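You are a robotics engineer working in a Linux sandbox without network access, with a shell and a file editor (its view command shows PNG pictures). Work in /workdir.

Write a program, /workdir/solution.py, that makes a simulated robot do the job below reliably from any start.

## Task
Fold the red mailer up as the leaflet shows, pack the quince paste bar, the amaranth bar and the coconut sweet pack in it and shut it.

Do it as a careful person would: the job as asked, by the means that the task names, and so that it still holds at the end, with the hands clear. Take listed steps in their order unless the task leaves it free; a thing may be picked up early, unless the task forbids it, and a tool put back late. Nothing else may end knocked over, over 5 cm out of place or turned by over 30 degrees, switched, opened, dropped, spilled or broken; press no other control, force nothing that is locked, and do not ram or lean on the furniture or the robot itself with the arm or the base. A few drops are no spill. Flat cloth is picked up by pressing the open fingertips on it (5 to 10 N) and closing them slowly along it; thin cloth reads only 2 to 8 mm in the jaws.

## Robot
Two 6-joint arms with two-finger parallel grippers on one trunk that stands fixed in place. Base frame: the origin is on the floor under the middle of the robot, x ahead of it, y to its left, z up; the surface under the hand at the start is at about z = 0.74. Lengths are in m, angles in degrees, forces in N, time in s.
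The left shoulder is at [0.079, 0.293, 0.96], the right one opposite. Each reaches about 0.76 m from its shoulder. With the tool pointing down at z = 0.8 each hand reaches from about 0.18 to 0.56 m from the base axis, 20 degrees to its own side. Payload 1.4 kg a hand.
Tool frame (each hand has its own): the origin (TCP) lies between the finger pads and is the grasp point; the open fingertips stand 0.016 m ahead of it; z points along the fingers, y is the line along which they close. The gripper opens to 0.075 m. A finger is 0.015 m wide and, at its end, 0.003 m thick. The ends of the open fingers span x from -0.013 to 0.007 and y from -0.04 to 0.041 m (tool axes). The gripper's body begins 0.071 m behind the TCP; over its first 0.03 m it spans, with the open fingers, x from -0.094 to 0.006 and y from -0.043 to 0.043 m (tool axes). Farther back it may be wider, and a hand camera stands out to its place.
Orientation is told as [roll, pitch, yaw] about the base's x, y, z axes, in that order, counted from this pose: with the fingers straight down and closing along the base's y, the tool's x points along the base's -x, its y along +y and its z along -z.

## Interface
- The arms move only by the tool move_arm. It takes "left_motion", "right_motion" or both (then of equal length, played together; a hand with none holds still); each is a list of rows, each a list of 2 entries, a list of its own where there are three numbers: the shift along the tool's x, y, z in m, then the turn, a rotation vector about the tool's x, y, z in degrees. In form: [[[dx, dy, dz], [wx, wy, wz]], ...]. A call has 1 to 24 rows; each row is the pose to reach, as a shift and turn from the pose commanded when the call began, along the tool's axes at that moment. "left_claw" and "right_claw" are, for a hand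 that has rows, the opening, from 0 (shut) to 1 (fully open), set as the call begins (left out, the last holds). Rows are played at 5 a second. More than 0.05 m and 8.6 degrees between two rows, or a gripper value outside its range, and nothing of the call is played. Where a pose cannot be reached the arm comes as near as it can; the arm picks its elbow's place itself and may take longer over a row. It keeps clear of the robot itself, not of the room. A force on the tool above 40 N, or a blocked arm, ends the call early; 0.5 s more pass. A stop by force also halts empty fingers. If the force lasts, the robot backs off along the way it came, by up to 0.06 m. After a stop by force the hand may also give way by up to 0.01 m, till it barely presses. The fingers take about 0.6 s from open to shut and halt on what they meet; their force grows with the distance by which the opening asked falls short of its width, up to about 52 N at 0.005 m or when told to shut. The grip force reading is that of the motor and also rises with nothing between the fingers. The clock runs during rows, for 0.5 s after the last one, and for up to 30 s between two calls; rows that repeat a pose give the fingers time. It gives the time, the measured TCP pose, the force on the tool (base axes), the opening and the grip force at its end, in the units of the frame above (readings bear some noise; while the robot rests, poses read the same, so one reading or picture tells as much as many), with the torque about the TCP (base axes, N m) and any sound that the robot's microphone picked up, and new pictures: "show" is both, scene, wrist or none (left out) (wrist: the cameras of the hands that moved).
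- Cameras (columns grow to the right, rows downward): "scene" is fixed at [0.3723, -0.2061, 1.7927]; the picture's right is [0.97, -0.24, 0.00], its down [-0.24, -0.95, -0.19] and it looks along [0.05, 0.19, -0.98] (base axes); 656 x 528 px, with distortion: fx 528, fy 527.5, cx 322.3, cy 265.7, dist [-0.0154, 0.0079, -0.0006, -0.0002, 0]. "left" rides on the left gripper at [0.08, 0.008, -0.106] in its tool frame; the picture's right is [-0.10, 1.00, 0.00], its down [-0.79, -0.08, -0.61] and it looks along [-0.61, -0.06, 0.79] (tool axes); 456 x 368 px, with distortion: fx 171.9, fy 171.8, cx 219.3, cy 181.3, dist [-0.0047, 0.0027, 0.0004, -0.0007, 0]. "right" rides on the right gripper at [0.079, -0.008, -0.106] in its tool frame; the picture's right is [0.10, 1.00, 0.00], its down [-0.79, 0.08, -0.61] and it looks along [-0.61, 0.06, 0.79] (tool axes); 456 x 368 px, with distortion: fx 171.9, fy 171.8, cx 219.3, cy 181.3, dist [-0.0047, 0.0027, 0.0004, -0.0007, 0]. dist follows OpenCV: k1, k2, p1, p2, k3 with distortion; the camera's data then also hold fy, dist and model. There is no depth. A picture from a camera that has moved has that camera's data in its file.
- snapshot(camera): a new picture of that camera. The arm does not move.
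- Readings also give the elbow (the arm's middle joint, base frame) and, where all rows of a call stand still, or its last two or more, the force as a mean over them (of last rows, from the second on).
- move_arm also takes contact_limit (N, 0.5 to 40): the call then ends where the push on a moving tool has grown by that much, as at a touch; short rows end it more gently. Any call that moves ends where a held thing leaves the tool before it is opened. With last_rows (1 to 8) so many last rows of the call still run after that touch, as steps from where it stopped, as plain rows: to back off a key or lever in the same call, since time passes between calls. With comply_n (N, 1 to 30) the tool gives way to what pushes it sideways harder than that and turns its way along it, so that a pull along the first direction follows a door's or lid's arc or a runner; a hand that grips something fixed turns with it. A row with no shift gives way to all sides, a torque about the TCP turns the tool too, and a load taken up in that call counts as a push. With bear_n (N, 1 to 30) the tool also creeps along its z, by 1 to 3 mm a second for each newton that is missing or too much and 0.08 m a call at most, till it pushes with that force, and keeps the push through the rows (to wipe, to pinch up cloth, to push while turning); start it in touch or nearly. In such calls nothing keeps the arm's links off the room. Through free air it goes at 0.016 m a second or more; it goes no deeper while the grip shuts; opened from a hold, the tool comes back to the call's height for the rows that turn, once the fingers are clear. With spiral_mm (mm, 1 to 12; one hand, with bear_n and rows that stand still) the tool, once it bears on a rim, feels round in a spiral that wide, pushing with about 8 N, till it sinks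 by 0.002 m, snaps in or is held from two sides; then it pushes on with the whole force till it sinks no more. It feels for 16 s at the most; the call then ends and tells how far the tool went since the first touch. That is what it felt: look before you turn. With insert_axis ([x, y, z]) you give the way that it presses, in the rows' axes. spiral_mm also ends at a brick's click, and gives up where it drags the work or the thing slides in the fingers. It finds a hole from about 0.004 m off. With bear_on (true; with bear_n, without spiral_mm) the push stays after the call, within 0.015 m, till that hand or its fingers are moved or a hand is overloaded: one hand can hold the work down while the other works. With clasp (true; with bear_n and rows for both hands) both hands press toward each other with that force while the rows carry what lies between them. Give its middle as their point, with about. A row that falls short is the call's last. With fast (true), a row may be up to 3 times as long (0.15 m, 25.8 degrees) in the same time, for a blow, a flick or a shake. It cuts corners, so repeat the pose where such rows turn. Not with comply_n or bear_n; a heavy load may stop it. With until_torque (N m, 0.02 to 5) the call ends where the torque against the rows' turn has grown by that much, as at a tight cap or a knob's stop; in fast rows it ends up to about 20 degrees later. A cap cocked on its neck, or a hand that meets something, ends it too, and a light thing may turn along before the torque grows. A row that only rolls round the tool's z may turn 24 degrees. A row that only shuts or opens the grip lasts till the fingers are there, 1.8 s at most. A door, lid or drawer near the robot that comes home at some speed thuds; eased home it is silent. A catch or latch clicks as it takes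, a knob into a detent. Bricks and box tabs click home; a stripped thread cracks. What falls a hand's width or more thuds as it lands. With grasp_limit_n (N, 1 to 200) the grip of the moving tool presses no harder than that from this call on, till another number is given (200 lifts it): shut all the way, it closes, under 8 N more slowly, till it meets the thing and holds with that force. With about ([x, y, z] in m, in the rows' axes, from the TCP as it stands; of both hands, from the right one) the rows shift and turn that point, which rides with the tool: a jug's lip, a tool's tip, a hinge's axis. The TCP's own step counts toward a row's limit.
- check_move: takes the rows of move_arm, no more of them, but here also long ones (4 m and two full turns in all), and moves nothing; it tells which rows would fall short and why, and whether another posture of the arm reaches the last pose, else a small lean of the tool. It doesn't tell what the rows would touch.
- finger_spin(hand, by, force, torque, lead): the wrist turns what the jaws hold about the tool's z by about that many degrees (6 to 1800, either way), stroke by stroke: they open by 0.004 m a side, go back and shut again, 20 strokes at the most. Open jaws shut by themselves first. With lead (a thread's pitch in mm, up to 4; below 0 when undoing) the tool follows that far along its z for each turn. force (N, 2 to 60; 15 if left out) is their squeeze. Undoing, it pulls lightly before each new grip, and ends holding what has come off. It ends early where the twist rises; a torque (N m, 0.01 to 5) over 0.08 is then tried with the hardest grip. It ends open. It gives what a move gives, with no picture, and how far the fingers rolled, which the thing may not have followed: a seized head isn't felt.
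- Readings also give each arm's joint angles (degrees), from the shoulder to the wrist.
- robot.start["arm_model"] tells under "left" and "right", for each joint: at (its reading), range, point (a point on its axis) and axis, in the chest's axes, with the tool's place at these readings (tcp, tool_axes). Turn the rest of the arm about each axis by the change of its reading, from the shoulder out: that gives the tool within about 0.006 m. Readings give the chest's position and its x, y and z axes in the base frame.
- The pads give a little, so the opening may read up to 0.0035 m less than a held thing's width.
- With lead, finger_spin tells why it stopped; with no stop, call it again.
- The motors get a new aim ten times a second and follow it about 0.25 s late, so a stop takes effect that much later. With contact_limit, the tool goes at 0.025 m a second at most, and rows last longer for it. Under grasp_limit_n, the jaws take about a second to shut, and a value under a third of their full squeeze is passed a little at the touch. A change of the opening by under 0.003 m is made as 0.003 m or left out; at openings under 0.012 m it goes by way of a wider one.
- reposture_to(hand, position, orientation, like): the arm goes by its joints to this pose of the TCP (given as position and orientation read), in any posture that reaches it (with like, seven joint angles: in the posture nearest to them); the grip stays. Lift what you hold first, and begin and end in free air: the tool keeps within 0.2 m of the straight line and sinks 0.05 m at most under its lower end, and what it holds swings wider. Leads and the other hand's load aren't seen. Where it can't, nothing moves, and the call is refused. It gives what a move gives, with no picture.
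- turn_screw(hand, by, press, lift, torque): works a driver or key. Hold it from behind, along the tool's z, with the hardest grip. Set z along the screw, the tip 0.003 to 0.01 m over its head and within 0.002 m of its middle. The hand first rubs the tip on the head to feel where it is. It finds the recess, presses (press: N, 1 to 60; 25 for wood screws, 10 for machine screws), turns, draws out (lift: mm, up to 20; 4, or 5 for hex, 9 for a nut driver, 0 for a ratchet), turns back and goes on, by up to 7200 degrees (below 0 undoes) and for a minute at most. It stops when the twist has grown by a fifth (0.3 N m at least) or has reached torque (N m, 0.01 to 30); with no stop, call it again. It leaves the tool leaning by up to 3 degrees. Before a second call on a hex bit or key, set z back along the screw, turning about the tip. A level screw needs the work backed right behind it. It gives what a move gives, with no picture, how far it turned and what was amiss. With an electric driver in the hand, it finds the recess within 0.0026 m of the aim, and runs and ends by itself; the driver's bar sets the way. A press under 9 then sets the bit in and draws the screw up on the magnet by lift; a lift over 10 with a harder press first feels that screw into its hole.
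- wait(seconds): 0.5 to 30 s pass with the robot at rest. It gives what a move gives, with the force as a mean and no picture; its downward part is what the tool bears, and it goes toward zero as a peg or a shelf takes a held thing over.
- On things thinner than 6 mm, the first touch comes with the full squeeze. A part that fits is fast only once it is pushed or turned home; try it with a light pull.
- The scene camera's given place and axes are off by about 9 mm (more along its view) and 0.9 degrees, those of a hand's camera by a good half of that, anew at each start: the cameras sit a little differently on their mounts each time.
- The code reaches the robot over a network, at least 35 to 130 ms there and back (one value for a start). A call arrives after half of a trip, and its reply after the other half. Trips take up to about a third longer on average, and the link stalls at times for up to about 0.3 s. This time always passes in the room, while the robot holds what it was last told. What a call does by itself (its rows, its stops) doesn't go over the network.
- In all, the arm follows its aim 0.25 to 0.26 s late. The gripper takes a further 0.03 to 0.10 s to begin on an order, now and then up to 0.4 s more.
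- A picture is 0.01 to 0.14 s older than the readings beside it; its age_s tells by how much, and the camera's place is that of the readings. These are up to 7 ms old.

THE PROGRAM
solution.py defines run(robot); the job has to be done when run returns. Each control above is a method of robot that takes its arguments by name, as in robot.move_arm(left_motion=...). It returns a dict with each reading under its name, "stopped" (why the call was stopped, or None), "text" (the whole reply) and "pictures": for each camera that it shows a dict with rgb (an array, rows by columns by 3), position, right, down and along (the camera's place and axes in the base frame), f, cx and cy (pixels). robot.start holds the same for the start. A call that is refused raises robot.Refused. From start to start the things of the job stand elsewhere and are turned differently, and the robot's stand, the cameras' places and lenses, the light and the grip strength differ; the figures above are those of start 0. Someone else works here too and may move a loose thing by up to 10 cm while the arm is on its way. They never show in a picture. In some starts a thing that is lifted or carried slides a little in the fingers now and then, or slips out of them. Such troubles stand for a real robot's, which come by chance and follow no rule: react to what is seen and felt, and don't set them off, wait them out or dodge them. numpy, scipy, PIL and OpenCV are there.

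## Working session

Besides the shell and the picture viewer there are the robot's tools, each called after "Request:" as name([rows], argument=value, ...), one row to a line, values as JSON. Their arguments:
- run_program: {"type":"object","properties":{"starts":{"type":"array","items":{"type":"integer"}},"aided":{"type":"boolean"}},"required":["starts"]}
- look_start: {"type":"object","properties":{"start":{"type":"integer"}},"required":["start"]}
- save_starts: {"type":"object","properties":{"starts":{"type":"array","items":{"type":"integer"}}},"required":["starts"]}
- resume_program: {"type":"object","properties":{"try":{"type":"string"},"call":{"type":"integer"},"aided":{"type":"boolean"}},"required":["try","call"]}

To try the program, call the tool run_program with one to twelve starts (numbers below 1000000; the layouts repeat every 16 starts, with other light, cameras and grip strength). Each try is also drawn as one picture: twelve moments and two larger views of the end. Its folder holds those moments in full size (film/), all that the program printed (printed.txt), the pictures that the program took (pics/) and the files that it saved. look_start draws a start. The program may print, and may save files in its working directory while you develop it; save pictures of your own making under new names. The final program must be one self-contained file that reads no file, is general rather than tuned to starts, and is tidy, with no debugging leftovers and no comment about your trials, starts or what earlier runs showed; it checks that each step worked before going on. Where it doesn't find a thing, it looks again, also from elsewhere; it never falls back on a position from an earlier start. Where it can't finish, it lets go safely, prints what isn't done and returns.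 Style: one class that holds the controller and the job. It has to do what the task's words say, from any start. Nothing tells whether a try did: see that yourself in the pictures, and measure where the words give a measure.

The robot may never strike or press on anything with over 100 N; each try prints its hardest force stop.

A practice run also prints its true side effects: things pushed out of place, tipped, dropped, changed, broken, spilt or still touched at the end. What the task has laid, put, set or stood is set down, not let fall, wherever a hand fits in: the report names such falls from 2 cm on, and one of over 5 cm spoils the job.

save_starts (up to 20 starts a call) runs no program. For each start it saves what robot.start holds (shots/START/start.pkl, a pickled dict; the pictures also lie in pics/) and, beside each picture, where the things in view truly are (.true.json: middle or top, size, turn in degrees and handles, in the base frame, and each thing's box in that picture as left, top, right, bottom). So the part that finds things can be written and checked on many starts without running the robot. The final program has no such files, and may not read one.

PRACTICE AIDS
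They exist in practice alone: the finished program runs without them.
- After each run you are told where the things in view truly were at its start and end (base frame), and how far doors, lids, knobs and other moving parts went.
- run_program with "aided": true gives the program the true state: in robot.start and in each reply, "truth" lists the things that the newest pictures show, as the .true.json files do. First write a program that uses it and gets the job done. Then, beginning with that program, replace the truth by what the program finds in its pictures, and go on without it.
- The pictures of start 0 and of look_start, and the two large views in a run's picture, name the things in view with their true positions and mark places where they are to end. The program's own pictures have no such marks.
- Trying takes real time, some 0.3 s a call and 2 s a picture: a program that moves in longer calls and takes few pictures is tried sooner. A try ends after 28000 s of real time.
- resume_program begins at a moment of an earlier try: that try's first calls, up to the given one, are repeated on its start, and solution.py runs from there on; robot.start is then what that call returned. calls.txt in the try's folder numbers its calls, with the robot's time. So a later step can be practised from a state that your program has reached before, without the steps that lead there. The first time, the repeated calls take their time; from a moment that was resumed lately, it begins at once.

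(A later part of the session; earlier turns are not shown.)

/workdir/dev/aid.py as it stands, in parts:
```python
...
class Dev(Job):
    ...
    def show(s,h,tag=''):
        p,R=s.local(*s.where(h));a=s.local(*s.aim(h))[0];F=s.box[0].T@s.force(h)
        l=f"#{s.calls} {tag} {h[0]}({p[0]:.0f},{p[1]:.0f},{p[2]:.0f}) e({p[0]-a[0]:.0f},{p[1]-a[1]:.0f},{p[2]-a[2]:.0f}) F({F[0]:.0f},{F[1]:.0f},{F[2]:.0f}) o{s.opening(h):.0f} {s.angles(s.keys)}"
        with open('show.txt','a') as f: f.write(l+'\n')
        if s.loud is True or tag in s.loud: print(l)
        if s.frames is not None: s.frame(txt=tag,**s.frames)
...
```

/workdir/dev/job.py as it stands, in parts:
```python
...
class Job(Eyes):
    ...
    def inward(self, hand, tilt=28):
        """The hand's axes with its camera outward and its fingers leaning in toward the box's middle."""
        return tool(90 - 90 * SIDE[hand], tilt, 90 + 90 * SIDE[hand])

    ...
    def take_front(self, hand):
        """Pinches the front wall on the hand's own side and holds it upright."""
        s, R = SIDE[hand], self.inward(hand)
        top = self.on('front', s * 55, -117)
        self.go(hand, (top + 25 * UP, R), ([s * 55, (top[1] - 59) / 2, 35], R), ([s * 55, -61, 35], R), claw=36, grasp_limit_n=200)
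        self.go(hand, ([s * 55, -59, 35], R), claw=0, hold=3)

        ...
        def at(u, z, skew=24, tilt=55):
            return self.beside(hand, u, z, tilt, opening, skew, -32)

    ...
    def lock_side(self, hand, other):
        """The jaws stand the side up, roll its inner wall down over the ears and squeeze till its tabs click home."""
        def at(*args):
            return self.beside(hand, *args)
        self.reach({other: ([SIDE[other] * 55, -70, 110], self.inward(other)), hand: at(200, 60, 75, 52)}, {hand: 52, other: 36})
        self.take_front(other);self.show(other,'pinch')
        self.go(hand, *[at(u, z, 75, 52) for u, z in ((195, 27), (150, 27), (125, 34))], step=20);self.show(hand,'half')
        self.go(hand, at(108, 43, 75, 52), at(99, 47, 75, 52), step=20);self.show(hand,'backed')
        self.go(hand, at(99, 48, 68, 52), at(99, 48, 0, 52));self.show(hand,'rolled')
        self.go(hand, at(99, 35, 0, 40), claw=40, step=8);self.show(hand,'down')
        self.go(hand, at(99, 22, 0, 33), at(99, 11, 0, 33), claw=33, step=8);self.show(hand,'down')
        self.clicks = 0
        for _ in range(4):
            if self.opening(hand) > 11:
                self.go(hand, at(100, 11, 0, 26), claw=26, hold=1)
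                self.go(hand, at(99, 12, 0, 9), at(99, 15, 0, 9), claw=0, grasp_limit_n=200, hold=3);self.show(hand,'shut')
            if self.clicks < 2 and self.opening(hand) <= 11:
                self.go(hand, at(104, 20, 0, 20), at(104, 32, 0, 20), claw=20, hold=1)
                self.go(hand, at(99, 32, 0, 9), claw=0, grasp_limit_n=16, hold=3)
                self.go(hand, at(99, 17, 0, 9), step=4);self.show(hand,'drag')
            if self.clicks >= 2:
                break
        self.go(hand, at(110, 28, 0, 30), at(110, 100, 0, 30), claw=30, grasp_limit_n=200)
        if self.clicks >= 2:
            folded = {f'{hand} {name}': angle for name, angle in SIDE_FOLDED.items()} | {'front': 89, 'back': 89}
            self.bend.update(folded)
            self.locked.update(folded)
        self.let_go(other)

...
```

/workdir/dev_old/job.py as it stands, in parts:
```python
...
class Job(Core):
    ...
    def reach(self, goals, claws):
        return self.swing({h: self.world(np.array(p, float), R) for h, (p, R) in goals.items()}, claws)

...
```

```bash
cd /workdir; head -12 runs/106*/printed.txt | cut -c1-170; grep -h -E "backed|rolled" runs/100*/show.txt | grep -v -E "nip|^$" | grep backed | sed -E 's/ (B|F|L|T|[lr]w|[lr][fb]e)=-?[0-9]+//g' | cut -c1-140 | head -40
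```

```text
resumed 0.9 270
== set the box straight @270 t=398
look rt=40(53) ri=1(-8) [396.  -2. -90.] err [ 2. -0.  0.] 0.84 1s
== lock the right side @283 t=415
#287 half r(123,-9,61) e(4,6,2) F(6,1,3) o52 B=81 F=87 li=-0 lo=0 lt=0 rbe=76 rfe=74 ri=4 ro=21 rt=116 |-7,8,0 r0,0,1
#288 backed r(94,-10,80) e(2,5,8) F(5,1,4) o51 B=81 F=88 li=-0 lo=0 lt=0 rbe=102 rfe=97 ri=4 ro=49 rt=109 |-8,8,0 r0,0,2
#289 rolled r(81,-10,53) e(8,5,5) F(4,-2,6) o52 B=81 F=88 li=-0 lo=0 lt=0 rbe=78 rfe=82 ri=5 ro=34 rt=111 |-8,8,0 r0,0,2
#293 shut r(100,-9,21) e(5,6,6) F(-3,-2,14) o26 B=81 F=88 li=-0 lo=1 lt=0 rbe=88 rfe=87 ri=-4 ro=-6 rt=160 |-7,7,3 r1,-1,2
#295 shut r(97,-7,22) e(3,8,7) F(-5,-2,13) o21 B=81 F=88 li=-0 lo=2 lt=0 rbe=90 rfe=90 ri=3 ro=-9 rt=159 |-6,7,4 r1,-2,2
#297 shut r(96,-7,22) e(1,8,7) F(-5,-3,16) o18 B=81 F=88 li=-0 lo=2 lt=0 rbe=91 rfe=90 ri=4 ro=-9 rt=159 |-6,7,4 r1,-2,1
#299 shut r(95,-6,24) e(1,9,9) F(-4,-4,17) o16 B=81 F=88 li=-0 lo=2 lt=0 rbe=91 rfe=90 ri=6 ro=-10 rt=158 |-5,7,4 r1,-2,1
look B=81(91) ro=12 rt=94(62) ri=2(37) [405.   2. -89.] err [ 1. -0. -0.] 0.86 1s
#213 backed r(92,-11,86) e(3,4,2) F(10,-3,5) o75 ri=4 ro=90 rt=32 |-1,9,1 r0,-0,1
#244 backed l(-91,-13,85) e(-2,2,1) F(-8,1,6) o74 li=1 lo=90 lt=35 ri=99 ro=90 rt=80 |-0,6,0 r0,0,-0
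#236 backed r(90,-17,86) e(1,-2,2) F(1,0,1) o75 ro=4 rt=37 |-5,11,0 r0,-0,0
#263 backed r(90,-16,86) e(1,-1,2) F(1,1,2) o75 ro=4 rt=38 |-9,3,1 r0,-0,1
#302 backed r(89,-14,87) e(-0,1,3) F(0,-0,2) o75 ro=4 rt=40 |-6,3,1 r0,0,1
#226 backed r(91,-12,88) e(2,3,4) F(7,1,1) o75 ri=1 ro=90 rt=33 |-1,6,0 r0,0,0
#272 backed l(-90,-12,86) e(-1,3,2) F(-9,-0,4) o74 li=1 lo=90 lt=35 ri=100 ro=90 rt=79 |1,2,0 r-0,0,-1
#232 backed r(91,-12,86) e(2,3,1) F(8,0,4) o75 ri=1 ro=90 rt=32 |-1,7,0 r0,0,1
#262 backed l(-91,-11,87) e(-2,4,2) F(-8,-1,4) o75 li=1 lo=90 lt=34 ri=100 ro=90 rt=79 |1,6,0 r0,0,-0
#195 backed r(91,-14,88) e(2,1,4) F(8,-2,5) o75 ri=1 ro=90 rt=33 |-1,7,0 r0,-0,0
#242 backed l(-91,-12,88) e(-1,3,4) F(-9,-2,6) o74 li=1 lo=90 lt=34 ri=97 ro=90 rt=82 |2,3,0 r0,0,-1
#240 backed r(93,-14,86) e(4,1,1) F(8,-1,2) o74 ri=1 ro=90 rt=33 |-0,4,0 r0,0,0
#270 backed l(-90,-13,84) e(-0,2,0) F(-10,-3,5) o74 li=1 lo=90 lt=34 ri=97 ro=90 rt=82 |4,7,0 r0,0,-2
#231 backed r(88,-14,86) e(-1,1,2) F(2,-1,3) o75 ri=1 ro=90 rt=32 |-5,3,1 r-0,0,0
#264 backed l(-93,-14,84) e(-4,1,-0) F(-6,1,3) o74 li=1 lo=90 lt=35 ri=98 ro=90 rt=81 |0,4,0 r0,0,-1
#227 backed r(92,-12,85) e(3,3,0) F(11,-2,4) o75 ri=8 ro=90 rt=28 |-1,8,1 r0,-0,1
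#260 backed l(-92,-13,87) e(-2,2,3) F(-8,0,5) o74 li=1 lo=90 lt=34 ri=99 ro=90 rt=80 |-0,6,0 r0,0,0
#231 backed r(92,-13,83) e(3,2,-1) F(5,1,3) o75 ri=1 ro=90 rt=33 |1,9,0 r0,-0,0
#264 backed l(-92,-13,86) e(-2,2,1) F(-7,-3,5) o74 li=1 lo=90 lt=34 ri=99 ro=90 rt=80 |1,9,0 r-0,0,-1
#271 backed r(92,-14,87) e(3,1,3) F(7,-1,4) o75 ri=1 ro=90 rt=32 |-1,7,0 r0,-0,-0
#301 backed l(-93,-14,84) e(-4,1,-1) F(-11,-1,4) o74 li=1 lo=90 lt=35 ri=99 ro=90 rt=81 |-0,8,0 r0,0,-1
#245 backed r(92,-12,85) e(3,3,1) F(10,-2,6) o74 ri=1 ro=90 rt=33 |-0,8,0 r0,0,1
#276 backed l(-92,-14,85) e(-3,1,1) F(-7,-1,4) o74 li=1 lo=90 lt=34 ri=96 ro=90 rt=83 |1,4,0 r0,0,-1
#227 backed r(91,-12,86) e(1,3,2) F(5,-0,2) o75 ri=1 ro=90 rt=33 |-1,5,0 r0,0,0
#258 backed l(-91,-14,86) e(-1,1,2) F(-2,-2,4) o75 li=1 lo=87 lt=36 ri=99 ro=90 rt=80 |6,1,0 r-0,0,0
```

```bash
cd /workdir; python - <<'E'
s=open('dev/job.py').read()
old=s[s.index("        self.reach({other: ([SIDE[other] * 55, -70, 110], self.inward(other)), hand: at(200, 60, 75, 52)}"):s.index("        self.go(hand, at(99, 35, 0, 40), claw=40")]
new='''        self.reach({other: ([SIDE[other] * 55, -70, 110], self.inward(other)), hand: at(185, 75, 75, 75)}, {hand: 75, other: 36})
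        self.take_front(other);self.show(other,'pinch')
        self.go(hand, *[at(u, z, 75, 75) for u, z in ((168, 48), (150, 37), (134, 36))], step=20);self.show(hand,'half')
        self.go(hand, at(117, 47, 75, 75), at(99, 48, 75, 75), step=20);self.show(hand,'backed')
        self.go(hand, at(99, 48, 68, 52), at(99, 48, 0, 52), claw=52);self.show(hand,'rolled')
'''
s=s.replace(old,new)
open('dev/job.py','w').write(s)
E
```

```text
(no output)
```

Request:
resume_program(try="105_start41", call=270, aided=true)

```text
start 41: the program ran to its end; ended at 779 s after 279 calls; force stops 4, the hardest at 61 N; side effects: none; picture: runs/107_start41/film.png
truly, at the start (base frame, m): red mailer middle [0.428, 0.205, 0.741], turned -58.0 degrees; quince paste bar middle [0.291, 0.439, 0.75], turned -42.0 degrees; red mailer inside top [0.431, 0.207, 0.743], turned -58.0 degrees; amaranth bar middle [0.466, 0.524, 0.749], turned 162.0 degrees; coconut sweet pack middle [0.379, -0.205, 0.749], turned 129.0 degrees; red mailer left front ear middle [0.29, 0.262, 0.741], turned to -0.0 degrees (shut 90.0, open 0.0); red mailer left inner wall middle [0.326, 0.367, 0.741], turned to 0.0 degrees (shut 90.0, open 0.0); red mailer left wall top middle [0.343, 0.34, 0.741], turned to 0.0 degrees (shut 90.0, open 0.0); red mailer left outer wall middle [0.36, 0.313, 0.741], turned to -0.0 degrees (shut 90.0, open 0.0); red mailer right front ear middle [0.418, 0.056, 0.741], turned to -0.0 degrees (shut 90.0, open 0.0); red mailer front wall middle [0.353, 0.158, 0.741], turned to 0.0 degrees (shut 90.0, open 0.0); red mailer left back ear middle [0.437, 0.353, 0.741], turned to 0.0 degrees (shut 90.0, open 0.0); red mailer right outer wall middle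 [0.495, 0.096, 0.741], turned to -0.0 degrees (shut 90.0, open 0.0); red mailer right wall top middle [0.512, 0.069, 0.741], turned to 0.0 degrees (shut 90.0, open 0.0); red mailer back wall middle [0.502, 0.251, 0.741], turned to -0.0 degrees (shut 90.0, open 0.0); red mailer right inner wall middle [0.529, 0.042, 0.741], turned to 0.0 degrees (shut 90.0, open 0.0)
truly, at the end (base frame, m): red mailer middle [0.4, -0.018, 0.741], turned -94.0 degrees; quince paste bar middle [0.291, 0.439, 0.75], turned -42.0 degrees; red mailer inside top [0.404, -0.018, 0.743], turned -94.0 degrees; amaranth bar middle [0.466, 0.524, 0.749], turned 162.0 degrees; coconut sweet pack middle [0.427, -0.38, 0.749], turned 89.0 degrees; red mailer right lid wing middle [0.466, -0.131, 0.857], turned to 0.6 degrees (shut 90.0, open 0.0); red mailer right wall top middle [0.394, -0.113, 0.8], turned to 83.4 degrees (shut 90.0, open 0.0); red mailer right outer wall middle [0.394, -0.116, 0.771], turned to 89.6 degrees (shut 90.0, open 0.0); red mailer left inner wall middle [0.408, 0.117, 0.771], turned to 37.1 degrees (shut 90.0, open 0.0); red mailer right inner wall middle [0.394, -0.109, 0.772], turned to 95.9 degrees (shut 90.0, open 0.0); red mailer left front ear middle [0.371, 0.09, 0.769], turned to 64.8 degrees (shut 90.0, open 0.0); red mailer left lid wing middle [0.48, 0.086, 0.856], turned to 0.1 degrees (shut 90.0, open 0.0); red mailer left outer wall middle [0.408, 0.109, 0.743], turned to 3.0 degrees (shut 90.0, open 0.0); red mailer left back ear middle [0.44, 0.082, 0.769], turned to 74.6 degrees (shut 90.0, open 0.0); red mailer tuck flap middle [0.491, -0.024, 0.936], turned to 4.1 degrees (shut 90.0, open 0.0); red mailer lid middle [0.473, -0.023, 0.855], turned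 to -13.5 degrees (shut 90.0, open 0.0)
truly, parts that move: red mailer left front ear turns from 90 (shut) to 0 (open) degrees: -0 at the start, -0 to 107.1 on the way, 64.8 at the end; red mailer left inner wall turns from 90 (shut) to 0 (open) degrees: 0 at the start, -14.5 to 74.4 on the way, 37.1 at the end; red mailer left wall top turns from 90 (shut) to 0 (open) degrees: 0 at the start, -0.2 to 161.6 on the way, 95.4 at the end; red mailer left outer wall turns from 90 (shut) to 0 (open) degrees: -0 at the start, -11.8 to 90.4 on the way, 3 at the end; red mailer right front ear turns from 90 (shut) to 0 (open) degrees: -0 at the start, -0 to 95.1 on the way, 89.5 at the end; red mailer front wall turns from 90 (shut) to 0 (open) degrees: 0 at the start, 0 to 91.3 on the way, 90.4 at the end; red mailer left back ear turns from 90 (shut) to 0 (open) degrees: 0 at the start, 0 to 107.4 on the way, 74.6 at the end; red mailer right outer wall turns from 90 (shut) to 0 (open) degrees: -0 at the start, -0 to 90.4 on the way, 89.6 at the end
,0 r-0,0,-2
#437 shut l(-108,-4,23) e(-14,11,8) F(2,-1,15) o27 B=90 F=90 li=-14 lo=-7 lt=162 rbe=90 rfe=90 ri=96 ro=90 rt=83 |6,1,3 r0,2,-2
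#439 shut l(-106,-4,23) e(-12,11,8) F(2,-2,17) o25 B=90 F=90 li=-11 lo=-8 lt=161 rbe=90 rfe=90 ri=96 ro=90 rt=83 |6,1,3 r0,2,-2
#441 shut l(-103,-6,23) e(-8,9,8) F(1,-3,18) o24 B=90 F=90 li=-0 lo=-12 lt=160 rbe=90 rfe=90 ri=96 ro=90 rt=83 |5,0,5 r0,3,-2
#443 shut l(-100,-6,24) e(-5,9,9) F(3,-2,18) o21 B=90 F=89 li=6 lo=-12 lt=158 rbe=90 rfe=90 ri=96 ro=90 rt=83 |4,0,5 r0,3,-1
look lo=11 lt=95(60) li=2(39) [395. -10. -91.] err [ 1. -1.  0.] 0.84 1s
== lock the left side @453 t=642
#457 half l(-127,-15,73) e(-2,0,0) F(-1,1,2) o75 B=90 F=90 li=3 lo=12 lt=124 rbe=90 rfe=90 ri=96 ro=90 rt=83 |0,-1,-0 r-0,0,-1
#458 backed l(-90,-14,86) e(-1,1,2) F(-2,-0,0) o75 B=90 F=90 li=4 lo=19 lt=133 rbe=90 rfe=90 ri=96 ro=90 rt=83 |1,-1,-0 r-0,0,-1
#459 rolled l(-73,-14,49) e(-0,1,1) F(-2,-3,1) o52 B=90 F=90 li=2 lo=9 lt=95 rbe=90 rfe=90 ri=96 ro=90 rt=83 |1,-1,0 r-0,-0,-0
#463 shut l(-94,-14,15) e(1,1,-0) F(2,1,-1) o0 B=90 F=90 li=1 lo=3 lt=94 rbe=90 rfe=90 ri=96 ro=90 rt=83 |0,-1,-0 r-0,0,-0
look lfe=58(72) lo=3 lt=94(74) li=1(26) [395. -11. -91.] err [ 0. -0.  0.] 0.82 1s
== lock the left side @485 t=688
#489 half l(-125,-14,74) e(-1,1,2) F(-0,2,-3) o75 B=90 F=90 li=3 lo=5 lt=122 rbe=90 rfe=90 ri=96 ro=90 rt=83 |3,2,0 r-0,0,-1
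#490 backed l(-89,-14,85) e(0,1,1) F(-1,0,0) o75 B=90 F=89 li=4 lo=16 lt=133 rbe=90 rfe=90 ri=96 ro=90 rt=83 |7,4,-0 r0,0,-2
#491 rolled l(-73,-13,50) e(-0,2,2) F(-2,-3,1) o52 B=90 F=90 li=2 lo=5 lt=95 rbe=90 rfe=90 ri=96 ro=90 rt=83 |6,3,0 r-0,0,-2
#495 shut l(-93,-13,16) e(2,2,1) F(1,1,-1) o0 B=90 F=90 li=2 lo=3 lt=94 rbe=90 rfe=90 ri=96 ro=90 rt=83 |5,3,-0 r-0,0,-1
look lfe=49(72) lo=3 lt=94(83) li=1(18) [398. -16. -92.] err [ 1. -0.  0.] 0.84 1s
== lock the left side @517 t=733
#521 half l(-127,-13,73) e(-2,2,1) F(-4,-0,2) o75 B=90 F=90 li=3 lo=5 lt=120 rbe=90 rfe=90 ri=96 ro=90 rt=83 |2,0,0 r0,0,-1
#522 backed l(-99,1,80) e(-10,16,-4) F(-14,-0,2) o75 B=90 F=88 li=0 lo=9 lt=124 rbe=90 rfe=90 ri=96 ro=90 rt=83 |19,7,0 r0,0,-5
#523 rolled l(-76,-12,49) e(-3,3,1) F(-3,-3,1) o52 B=90 F=89 li=3 lo=8 lt=128 rbe=90 rfe=90 ri=96 ro=90 rt=83 |14,4,-0 r-0,0,-3
#527 shut l(-87,-9,20) e(8,6,5) F(4,1,5) o2 B=90 F=88 li=74 lo=-0 lt=100 rbe=90 rfe=90 ri=96 ro=90 rt=83 |9,7,0 r0,0,-2
look lfe=65(71) lo=3(9) lt=95(69) li=37(59) [400. -18. -93.] err [ 1. -1.  0.] 0.78 1s
FAILED could not lock the left side
== end @549 t=779
```

```bash
cd /workdir; head -62 runs/107*/printed.txt | sed -E 's/ (li|ri)=-?0\b//g' | cut -c1-150
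```

```text
resumed 0.0 270
== set the box straight @270 t=398
look rt=40(53) ri=1(-8) [401.  -2. -90.] err [2. 0. 0.] 0.87 1s
== set the box straight @283 t=415
look rt=39(55) ri=1(-9) [398.  -4. -91.] err [ 2. -0.  0.] 0.85 1s
== lock the right side @296 t=432
#300 half r(129,-13,73) e(4,2,1) F(4,0,1) o75 B=82 F=87 lo=0 lt=0 rbe=72 rfe=75 ri=7 ro=21 rt=100 |-4,6,1 r0,0,1
#301 backed r(92,-13,90) e(3,2,5) F(5,-1,6) o74 B=82 F=88 lo=0 lt=0 rbe=100 rfe=95 ri=7 ro=37 rt=112 |-6,6,1 r0,0,1
#302 rolled r(63,-13,60) e(-10,2,12) F(-1,-7,27) o52 B=82 F=88 lo=0 lt=0 rbe=102 rfe=95 ri=7 ro=50 rt=106 |-6,6,1 r0,0,1
   ># 303 stopped in row 2 (right hand): the force on the tool passed its limit at 46 N (the readings are from after the stop); the commande
While trying to lock the right side: the right hand was stopped on its way.
look ro=40(43) rt=60(29) ri=2(33) [406.   2. -90.] err [ 1. -1.  0.] 0.85 1s
== lock the right side @315 t=459
#319 half r(127,-12,72) e(2,3,0) F(5,-1,4) o75 B=81 F=88 lo=0 lt=0 rbe=73 rfe=80 ri=4 ro=27 rt=113 |-2,3,1 r-0,0,-0
#320 backed r(88,-11,93) e(-1,4,9) F(3,-0,7) o75 B=81 F=89 lo=0 lt=0 rbe=109 rfe=88 ri=2 ro=72 rt=101 |-4,3,1 r0,0,0
#321 rolled r(55,-11,61) e(-18,4,13) F(-3,-8,26) o52 B=87 F=89 lo=0 lt=0 rbe=112 rfe=89 ri=4 ro=82 rt=97 |-4,3,1 r-0,0,0
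   ># 322 stopped in row 2 (right hand): the force on the tool passed its limit at 49 N (the readings are from after the stop); the commande
While trying to lock the right side: the right hand was stopped on its way.
look ro=41(44) rt=61(34) ri=2(30) [412.   4. -90.] err [ 1. -0.  0.] 0.88 1s
== lock the right side @334 t=484
#338 half r(124,-15,75) e(-1,0,2) F(6,-0,7) o75 B=85 F=88 lo=0 lt=0 rbe=78 rfe=82 ri=4 ro=31 rt=114 |-3,3,1 r0,0,0
#339 backed r(87,-15,94) e(-3,0,10) F(3,-0,8) o74 B=85 F=89 lo=0 lt=0 rbe=106 rfe=88 ri=2 ro=75 rt=100 |-4,4,0 r0,0,1
#340 rolled r(51,-14,60) e(-22,1,12) F(-2,-8,24) o52 B=91 F=89 lo=0 lt=0 rbe=119 rfe=90 ri=3 ro=90 rt=97 |-4,3,0 r-0,0,1
   ># 341 stopped in row 2 (right hand): the force on the tool passed its limit at 46 N (the readings are from after the stop); the commande
While trying to lock the right side: the right hand was stopped on its way.
look rbe=112(82) ro=47 rt=63(47) ri=2(21) [418.   6. -89.] err [ 1. -0.  0.] 0.90 1s
== lock the right side @353 t=509
#357 half r(127,-15,76) e(2,-0,3) F(4,-1,5) o74 B=89 F=89 lo=0 lt=0 rbe=85 rfe=86 ri=1 ro=48 rt=63 |-2,-1,1 r-0,0,0
#358 backed r(91,-15,83) e(2,0,-2) F(3,-0,4) o75 B=89 F=89 lo=0 lt=0 rbe=89 rfe=89 ri=1 ro=87 rt=63 |-3,-1,1 r-0,0,0
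#359 rolled r(74,-13,49) e(1,2,1) F(3,-3,3) o52 B=88 F=89 lo=0 lt=0 rbe=89 rfe=89 ri=17 ro=87 rt=95 |-3,-1,0 r-0,0,0
#363 shut r(94,-13,14) e(-1,2,-1) F(-1,-1,-1) o9 B=88 F=89 lo=0 lt=0 rbe=90 rfe=90 ri=101 ro=90 rt=79 |-0,-2,1 r-0,-0,-0
   ># 364 heard: click, click
look ro=90 rt=82 ri=97(100) [418.   7. -89.] err [ 1. -0.  0.] 0.88 1s
== set the box straight @376 t=540
look  [389.  -3. -91.] err [ 1. -1.  0.] 0.88 1s
== crease the left side @389 t=559
   ># 393 stopped in row 3 (right hand): the held thing left the tool; the commanded pose is now the measured one
   ># 396 stopped in row 3 (right hand): the force on the tool passed its limit at 61 N (the readings are from after the stop); the commande
While trying to crease the left side: the right hand was stopped on its way.
look lo=0 lt=-0(15)(-12) [388.  -9. -90.] err [ 1. -0.  0.] 0.87 1s
== crease the left side @408 t=582
#415 half l(-142,-27,70) e(-8,5,-8) F(-3,2,-1) o48 B=87 F=88 li=2 lo=40 lt=4 rbe=90 rfe=90 ri=96 ro=90 rt=83 |-3,5,2 r0,1,-1
look lfe=85(75) lo=45 lt=34(42) li=1(-4) [394.  -6. -90.] err [ 1. -0.  0.] 0.87 1s
== lock the left side @427 t=606
#431 half l(-125,-13,73) e(-1,2,0) F(-1,-1,3) o75 B=88 F=89 li=1 lo=50 lt=34 rbe=90 rfe=90 ri=96 ro=90 rt=83 |0,-1,1 r-0,0,-1
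#432 backed l(-91,-12,84) e(-1,3,0) F(-3,-1,0) o75 B=88 F=89 li=-5 lo=90 lt=6 rbe=90 rfe=90 ri=96 ro=90 rt=83 |2,-1,0 r0,-0,-1
#433 rolled l(-76,1,61) e(-3,16,13) F(-2,0,15) o53 B=88 F=89 li=-4 lo=72 lt=95 rbe=90 rfe=90 ri=96 ro=90 rt=83 |7,1,0 r-0,0,-2
#437 shut l(-108,-4,23) e(-14,11,8) F(2,-1,15) o27 B=90 F=90 li=-14 lo=-7 lt=162 rbe=90 rfe=90 ri=96 ro=90 rt=83 |6,1,3 r0,2,-2
#439 shut l(-106,-4,23) e(-12,11,8) F(2,-2,17) o25 B=90 F=90 li=-11 lo=-8 lt=161 rbe=90 rfe=90 ri=96 ro=90 rt=83 |6,1,3 r0,2,-2
#441 shut l(-103,-6,23) e(-8,9,8) F(1,-3,18) o24 B=90 F=90 lo=-12 lt=160 rbe=90 rfe=90 ri=96 ro=90 rt=83 |5,0,5 r0,3,-2
#443 shut l(-100,-6,24) e(-5,9,9) F(3,-2,18) o21 B=90 F=89 li=6 lo=-12 lt=158 rbe=90 rfe=90 ri=96 ro=90 rt=83 |4,0,5 r0,3,-1
look lo=11 lt=95(60) li=2(39) [395. -10. -91.] err [ 1. -1.  0.] 0.84 1s
== lock the left side @453 t=642
#457 half l(-127,-15,73) e(-2,0,0) F(-1,1,2) o75 B=90 F=90 li=3 lo=12 lt=124 rbe=90 rfe=90 ri=96 ro=90 rt=83 |0,-1,-0 r-0,0,-1
#458 backed l(-90,-14,86) e(-1,1,2) F(-2,-0,0) o75 B=90 F=90 li=4 lo=19 lt=133 rbe=90 rfe=90 ri=96 ro=90 rt=83 |1,-1,-0 r-0,0,-1
#459 rolled l(-73,-14,49) e(-0,1,1) F(-2,-3,1) o52 B=90 F=90 li=2 lo=9 lt=95 rbe=90 rfe=90 ri=96 ro=90 rt=83 |1,-1,0 r-0,-0,-0
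#463 shut l(-94,-14,15) e(1,1,-0) F(2,1,-1) o0 B=90 F=90 li=1 lo=3 lt=94 rbe=90 rfe=90 ri=96 ro=90 rt=83 |0,-1,-0 r-0,0,-0
look lfe=58(72) lo=3 lt=94(74) li=1(26) [395. -11. -91.] err [ 0. -0.  0.] 0.82 1s
== lock the left side @485 t=688
#489 half l(-125,-14,74) e(-1,1,2) F(-0,2,-3) o75 B=90 F=90 li=3 lo=5 lt=122 rbe=90 rfe=90 ri=96 ro=90 rt=83 |3,2,0 r-0,0,-1
#490 backed l(-89,-14,85) e(0,1,1) F(-1,0,0) o75 B=90 F=89 li=4 lo=16 lt=133 rbe=90 rfe=90 ri=96 ro=90 rt=83 |7,4,-0 r0,0,-2
#491 rolled l(-73,-13,50) e(-0,2,2) F(-2,-3,1) o52 B=90 F=90 li=2 lo=5 lt=95 rbe=90 rfe=90 ri=96 ro=90 rt=83 |6,3,0 r-0,0,-2
```

```bash
cd /workdir; grep -n -A48 "def fold_side" dev/solution_097.py | cut -c1-170; grep -n -A12 "def make_sides" dev/solution_097.py; sed -n '/^#2[0-9][0-9] \(under\|lowered\|half\|up\|over\|off\|backed\|lift\|pinch\)/p' runs/100_start41/show.txt | sed -E 's/ (L|T|[lr]w|l[fb]e)=-?[0-9]+//g' | cut -c1-140 | head -12
```

```text
1051:    def fold_side(self, hand):
1052-        self.crease_side(hand, OTHER[hand])
1053-        self.roll_side(hand)
1054-        if self.clicks >= 2:
1055-            folded = {f'{hand} {name}': angle for name, angle in SIDE_FOLDED.items()} | {'front': 89, 'back': 89}
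1056-            self.bend.update(folded)
1057-            self.locked.update(folded)
1058-        self.let_go(OTHER[hand])
1059-
1060-    def fold_wing(self, hand, other):
1061-        """One finger sweeps the wing round, in an arc that allows for the give of both hands, and the jaws press it flat."""
1062-        lid, hinge = rot('x', self.bend['back'] + self.bend['lid'] - 90), self.on('lid', 0, 116.9)
1063-
1064-        def at(u, ahead, opening=60, up=66, hand=hand, tilt=66):
1065-            return finger(hinge + lid @ [SIDE[hand] * u, -ahead, up], lid @ self.inward(hand, tilt), lid @ [0, -1, 0], opening)
1066-
1067-        def holder(back, opening):
1068-            return at(46 + .79 * back, opening / 2, opening, 93 + .62 * back, other, 52)
1069-        stiff = np.interp(self.bend[f'{hand} wing'], (10, 60), (1, .7))
1070-        sweep = [at(u, ahead * stiff) for u, ahead in ((120, 18), (117, 34), (108, 47), (98, 51), (87, 52), (73, 49), (58, 37))]
1071-        self.reach({other: holder(110, 48), hand: at(175, -26)}, {other: 48, hand: 60})
1072-        self.both({other: [holder(0, 48)], hand: [at(118, -26)]})
1073-        self.go(other, holder(0, 0), claw=0, hold=3)
1074-        self.go(hand, *sweep, at(53, 18), step=20)
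1075-        self.go(hand, at(60, 6, 9), claw=0, hold=3)
1076-        self.go(hand, at(60, 36, 75), at(70, 62, 75), at(175, 62, 75), claw=75, grasp_limit_n=200)
1077-        self.go(other, holder(0, 48), holder(0, 48), holder(110, 48), claw=48)
1078-
1079-    def settle(self, hand, pose, within=2., most=28.):
1080-        """Brings a loaded hand to a pose in the box's frame, aiming beyond it by as much as the hand gives."""
1081-        for _ in range(3):
1082-            miss = pose[0] - self.local(*self.where(hand))[0]
1083-            if np.linalg.norm(miss) < within:
1084-                break
1085-            beyond = self.local(*self.aim(hand))[0] + miss - pose[0]
1086-            self.go(hand, (pose[0] + unit(beyond) * min(most, np.linalg.norm(beyond)), pose[1]), step=8)
1087-
1088-    def outside(self, panel, u, v, lid, tuck, off=4.5):
1089-        """A point just off the outer face of the lid or its tuck flap; `lid` counts from upright."""
1090-        R, t = panel_frames(dict(self.bend, lid=lid + 90 - self.bend['back'], tuck=tuck), (np.eye(3), np.zeros(3)))[panel]
1091-        return R @ [u, v, -off] + t
1092-
1093-    def lower_lid(self, hand):
1094-        s, lean, rest = SIDE[hand], self.bend['back'] + self.bend['lid'] - 90, self.bend['tuck']
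1095-
1096-        def at(lid, tuck, above=0):
1097-            return self.outside('tuck', s * 10, 250, lid, tuck) + above * UP, self.inward(hand, 38)
1098-        self.reach({hand: (at(lean, rest, 50)[0] + (s * 130, 0, 0), at(0, 0)[1])}, {hand: 0})
1099-        self.go(hand, at(lean, rest, 50), at(lean, rest, 4))
1373:    def make_sides(self):
1374-        for hand in HANDS[::-1]:
1375-            self.square()
1376-            self.clicks = 0
1377-            self.achieve(f'lock the {hand} side', lambda: f'{hand} inner' in self.locked, lambda: self.fold_side(hand),
1378-                         {f'{hand} outer': 48, f'{hand} top': 45, f'{hand} inner': 35})
1379-
1380-    def fill(self):
1381-        for name in SWEETS:
1382-            self.achieve(f'pack the {name}', lambda: self.stowed(name), lambda: self.pack(name), {}, 5)
1383-            with contextlib.suppress(RuntimeError):
1384-                self.achieve(f'straighten the {name}', lambda: self.seated(name), lambda: self.reseat(name), {}, 4)
1385-
#227 pinch l(-53,-56,35) e(2,3,-0) F(-1,-2,1) o3 B=88 F=89 rbe=72 rfe=70 |-1,3,1 r-0,-0,0
#228 lift l(-54,-52,68) e(1,3,-0) F(-1,-1,1) o3 B=87 F=83 rbe=72 rfe=70 |-2,-1,17 r-16,-0,0
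#229 under r(160,-32,27) e(4,-0,-1) F(-0,-2,0) o48 B=86 F=86 rbe=72 rfe=70 ri=3 ro=7 rt=4 |-10,-3,17 r-14,1,1
#230 lowered r(159,-32,26) e(3,-0,-1) F(0,1,-0) o48 B=86 F=90 rbe=72 rfe=70 ri=7 ro=9 rt=8 |-4,5,1 r0,-0,1
#231 half r(144,-26,69) e(11,6,-9) F(4,3,-5) o48 B=85 F=86 lo=2 rbe=72 rfe=72 ri=10 ro=23 rt=41 |1,10,4 r-1,-1,0
#232 up r(84,-34,107) e(-1,-2,2) F(0,1,-1) o48 B=85 F=87 rbe=72 rfe=70 ro=5 rt=40 |-5,11,0 r0,-0,0
#233 over r(35,-33,90) e(1,-1,1) F(1,-1,2) o48 B=85 F=87 rbe=72 rfe=70 ro=5 rt=40 |-5,11,0 r0,-0,0
#234 off r(155,-33,100) e(1,-1,1) F(-0,-2,1) o48 B=85 F=88 rbe=72 rfe=70 ro=5 rt=40 |-5,11,0 r0,-0,0
#236 backed r(90,-17,86) e(1,-2,2) F(1,0,1) o75 B=85 F=88 rbe=72 rfe=77 ro=4 rt=37 |-5,11,0 r0,-0,0
#254 pinch l(-55,-59,36) e(0,0,1) F(-0,-1,0) o3 B=85 F=90 rbe=72 rfe=70 ro=4 rt=37 |-1,0,1 r-0,-0,0
#255 lift l(-55,-53,69) e(0,2,1) F(-1,-2,-0) o3 B=85 F=82 rbe=72 rfe=70 ro=4 rt=37 |-1,-2,18 r-17,-0,1
#256 under r(159,-30,26) e(3,2,-2) F(6,2,-2) o47 B=85 F=87 rbe=72 rfe=70 ri=3 ro=15 rt=66 |-14,-3,18 r-13,2,2
```

```bash
cd /workdir; python - <<'E'
import glob,re
for f in sorted(glob.glob('runs/098*/show.txt')+glob.glob('runs/100*/show.txt')):
    L=open(f).read().split('\n')
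    out=[]
    for i,l in enumerate(L):
        m=re.match(r'#\d+ half ([lr])',l)
        if m:
            h=m[1];g=lambda l,k:(re.search(r' '+k+r'=(-?\d+)',l) or [0,0])[1]
            p=L[i-1]
            out.append(f"{h} F{g(p,'F')} B{g(p,'B')} fe{g(p,h+'fe')} be{g(p,h+'be')} -> o{g(l,h+'o')} t{g(l,h+'t')} {re.search(r' e(\S+)',l)[1]}")
    print(f[5:16],' | '.join(out[:2]))
E
grep -n -A22 "def roll_side" dev/solution_097.py | cut -c1-150 | head -8; grep -h -E " (front|back) " runs/100_start41/show.txt runs/100_start53/show.txt | sed -E 's/ (L|T|[lr]w)=-?[0-9]+//g' | cut -c1-140
```

```text
098_start32 r F90 B86 fe71 be73 -> o45 t4 (3,4,-3) | l F90 B88 fe73 be72 -> o38 t4 (-9,5,-10)
098_start34 r F90 B86 fe72 be72 -> o40 t5 (7,5,-8) | l F90 B88 fe72 be73 -> o26 t11 (-14,8,-15)
098_start35 r F90 B87 fe72 be72 -> o39 t4 (7,4,-6) | l F90 B88 fe73 be74 -> o27 t12 (-14,6,-16)
098_start39 r F89 B86 fe72 be74 -> o44 t4 (5,4,-4) | l F90 B88 fe72 be73 -> o26 t12 (-15,6,-15)
098_start40 r F89 B86 fe74 be74 -> o43 t5 (5,3,-6) | l F90 B88 fe73 be72 -> o27 t11 (-14,7,-16)
098_start41 r F89 B86 fe71 be72 -> o28 t17 (13,7,-12) | l F90 B88 fe73 be73 -> o39 t4 (-9,5,-9)
098_start42 r F89 B86 fe71 be74 -> o43 t4 (5,4,-6) | l F90 B88 fe75 be74 -> o44 t3 (-4,1,-5)
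098_start43 r F90 B86 fe74 be72 -> o44 t4 (5,5,-7) | l F90 B88 fe73 be73 -> o28 t12 (-13,6,-15)
098_start45 r F90 B86 fe74 be74 -> o45 t4 (3,4,-5) | l F90 B88 fe74 be74 -> o44 t4 (-5,4,-5)
098_start46 r F89 B86 fe72 be73 -> o45 t4 (4,3,-5) | l F90 B88 fe74 be72 -> o40 t4 (-7,4,-7)
100_start39 r F90 B86 fe73 be74 -> o48 t4 (3,3,-3) | l F90 B88 fe74 be74 -> o43 t4 (-5,4,-5)
100_start41 r F90 B86 fe70 be72 -> o23 t41 (11,6,-9) | r F90 B85 fe69 be72 -> o9 t75 (2,1,-1)
100_start47 r F90 B87 fe74 be74 -> o46 t4 (3,3,-4) | l F90 B88 fe75 be75 -> o44 t5 (-6,3,-4)
100_start49 r F90 B86 fe74 be74 -> o45 t4 (4,2,-5) | l F90 B88 fe73 be74 -> o36 t4 (-10,6,-11)
100_start52 r F89 B87 fe72 be72 -> o45 t4 (4,3,-3) | l F90 B88 fe78 be74 -> o47 t4 (-1,4,-4)
100_start53 r F90 B87 fe73 be73 -> o45 t5 (6,3,-4) | l F90 B88 fe76 be72 -> o44 t3 (-4,2,-6)
100_start54 r F90 B86 fe72 be73 -> o40 t3 (6,4,-7) | l F90 B88 fe73 be74 -> o28 t11 (-15,7,-15)
100_start55 r F90 B86 fe74 be74 -> o46 t4 (3,2,-5) | l F90 B88 fe73 be72 -> o40 t4 (-8,4,-5)
100_start56 r F90 B86 fe72 be73 -> o42 t4 (7,5,-8) | l F90 B88 fe73 be73 -> o40 t4 (-9,5,-7)
100_start60 r F90 B86 fe73 be73 -> o43 t5 (5,2,-5) | l F90 B88 fe74 be74 -> o44 t4 (-5,1,-7)
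100_start61 r F90 B86 fe73 be72 -> o45 t4 (4,3,-5) | l F90 B88 fe73 be74 -> o29 t11 (-13,5,-15)
100_start62 r F90 B86 fe72 be73 -> o42 t4 (6,4,-6) | l F90 B88 fe74 be75 -> o27 t10 (-12,7,-10)
1030:    def roll_side(self, hand):
1031-        def at(*args):
1032-            return self.beside(hand, *args)
1033-        self.go(hand, at(168, 75, 75, 75), at(165, 48, 75, 75), claw=75)
1034-        self.go(hand, at(99, 48, 75, 75), step=20)
1035-        self.go(hand, at(99, 48, 68, 52), at(99, 48, 0, 52), claw=52)
1036-        self.go(hand, at(99, 35, 0, 40), claw=40, step=8)
1037-        self.go(hand, at(99, 22, 0, 33), at(99, 11, 0, 33), claw=33, step=8)
#192 front r(70,-27,30) e(2,3,-0) F(1,1,0) o0 B=90 F=74 lbe=-45 rbe=-45 rfe=127 |0,-2,0 r0,-0,-0
#196 back r(69,23,26) e(2,-0,-1) F(1,-2,1) o0 B=89 F=74 lbe=-45 rbe=130 rfe=70 |1,-2,0 r-0,0,-0
#210 front l(-69,-30,32) e(-1,1,0) F(-0,2,-1) o0 B=89 F=74 lbe=-45 lfe=133 rbe=72 rfe=70 |-1,-1,0 r-0,0,-0
#214 back l(-68,24,26) e(0,-0,-1) F(-1,-1,-0) o0 B=89 F=74 lbe=134 lfe=74 rbe=72 rfe=70 |-1,-1,0 r-0,0,-0
#196 front r(67,-31,32) e(-1,-1,1) F(1,1,1) o0 B=89 F=74 lbe=-44 rbe=-44 rfe=133 |-0,-3,0 r-0,-0,-0
#200 back r(67,18,26) e(-0,-5,-1) F(1,-2,1) o0 B=90 F=74 lbe=-44 rbe=132 rfe=73 |-0,-3,0 r-0,-0,-0
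#214 front l(-69,-34,32) e(-2,-3,-0) F(-1,0,1) o0 B=90 F=73 lbe=-44 lfe=138 rbe=73 rfe=73 |-1,-0,0 r-0,-0,-0
#218 back l(-67,19,27) e(1,-5,-0) F(-1,-2,1) o0 B=89 F=73 lbe=132 lfe=76 rbe=73 rfe=73 |-1,-0,0 r-0,-0,-0
#375 back r(49,69,188) e(-3,-3,2) F(-1,-0,-0) o2 B=90 F=90 lbe=90 lfe=90 li=99 lo=90 lt=80 rbe=90 rfe=90 ri=97 ro=90 rt=82 |-1,-2,1 r0,-1,-1
```

```bash
cd /workdir; grep -E "^#39[0-9]" runs/107*/show.txt | sed -E 's/ (L|T|[lr]w)=-?[0-9]+//g' | cut -c1-150; grep -E "^  39[0-9] " runs/107*/moves.txt | cut -c1-200; grep -h "left the tool" runs/100*/log.txt runs/098*/log.txt | wc -l;  for f in runs/100*/log.txt runs/098*/log.txt; do d=$(dirname $f); for n in $(grep "left the tool" $f | awk '{print $2}'); do grep -E "^  ($n|$((n+1))) " $d/moves.txt | head -1 | cut -c1-30 | tr '\n' ' '; done; done | tr -s ' ' '\n' | grep : | sort | uniq -c
```

```text
#392 pinch r(55,-60,33) e(0,-1,-2) F(1,-2,1) o3 B=88 F=90 li=-0 lo=0 lt=0 rbe=90 rfe=90 ri=97 ro=90 rt=82 |-1,-2,1 r0,0,-1
#394 lift r(55,-54,68) e(-0,1,-0) F(2,-4,-0) o0 B=88 F=90 li=0 lo=1 lt=0 rbe=90 rfe=90 ri=97 ro=90 rt=82 |5,-1,0 r-0,0,1
#395 under l(-157,-33,26) e(-1,-1,-2) F(-1,-1,-1) o48 B=88 F=90 li=0 lo=1 lt=0 rbe=90 rfe=90 ri=97 ro=90 rt=82 |5,-1,0 r0,0,1
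  390 crease_side:224 r e[1 1 0] dq[-0.2  0.  -0.   0.  -0.  -0. ] F[ 2 -4  0] l e[-2  0 -1] dq[-0.2  0.1  0.   0.1  0.2 -0.3] F[ 1 -2  2]
  391 take_front:206 r e[ 0  0 -2] dq[ 0.   0.3  0.1 -0.4  0.2  0.3] F[ 1 -1  0]
  392 take_front:207 r e[ 0 -1 -2] dq[ 0.1  0.1  0.5 -0.8  0.3  0.5] F[ 1 -2  1]
  394 crease_side:226 l e[ 0 -1 -1] dq[-0.1 -0.2  0.5 -0.7  0.2  0.4] F[-1  1 -1] r e[0 1 0] dq[-0.   0.2 -0.3  0.1  0.  -0. ] F[ 2 -4  0]
  394 crease_side:226 r e[0 1 0] dq[-0.   0.2 -0.3  0.1  0.  -0. ] F[ 2 -4  0] l e[ 0 -1 -1] dq[-0.1 -0.2  0.5 -0.7  0.2  0.4] F[-1  1 -1]
  395 crease_side:227 l e[-1 -1 -1] dq[-0.2  0.2  0.1  0.2  0.  -0.6] F[-1 -1 -1]
  396 crease_side:228 r e[ 0  2 26] dq[-1.7 -2.1 -4.6  8.7 -2.8  0.3] F[ 2 -1  6]
  397 withdraw:529 l e[5 1 9] dq[-0.  -0.2 -0.1  0.5 -2.7  0.6] F[-1  1  5]
  398 withdraw:534 l e[0 0 1] dq[-0.1 -0.2  0.  -0.  -0.1  0.2] F[ 0  2 -3]
  399 withdraw:529 r e[-1  1  3] dq[-0.2  0.5 -1.4  1.7 -0.5 -0. ] F[ 3 -2 10]
32
      5 deliver:400
      3 deliver:404
      3 roll_side:245
      9 roll_side:246
      5 shut:327
      7 shut:328
```

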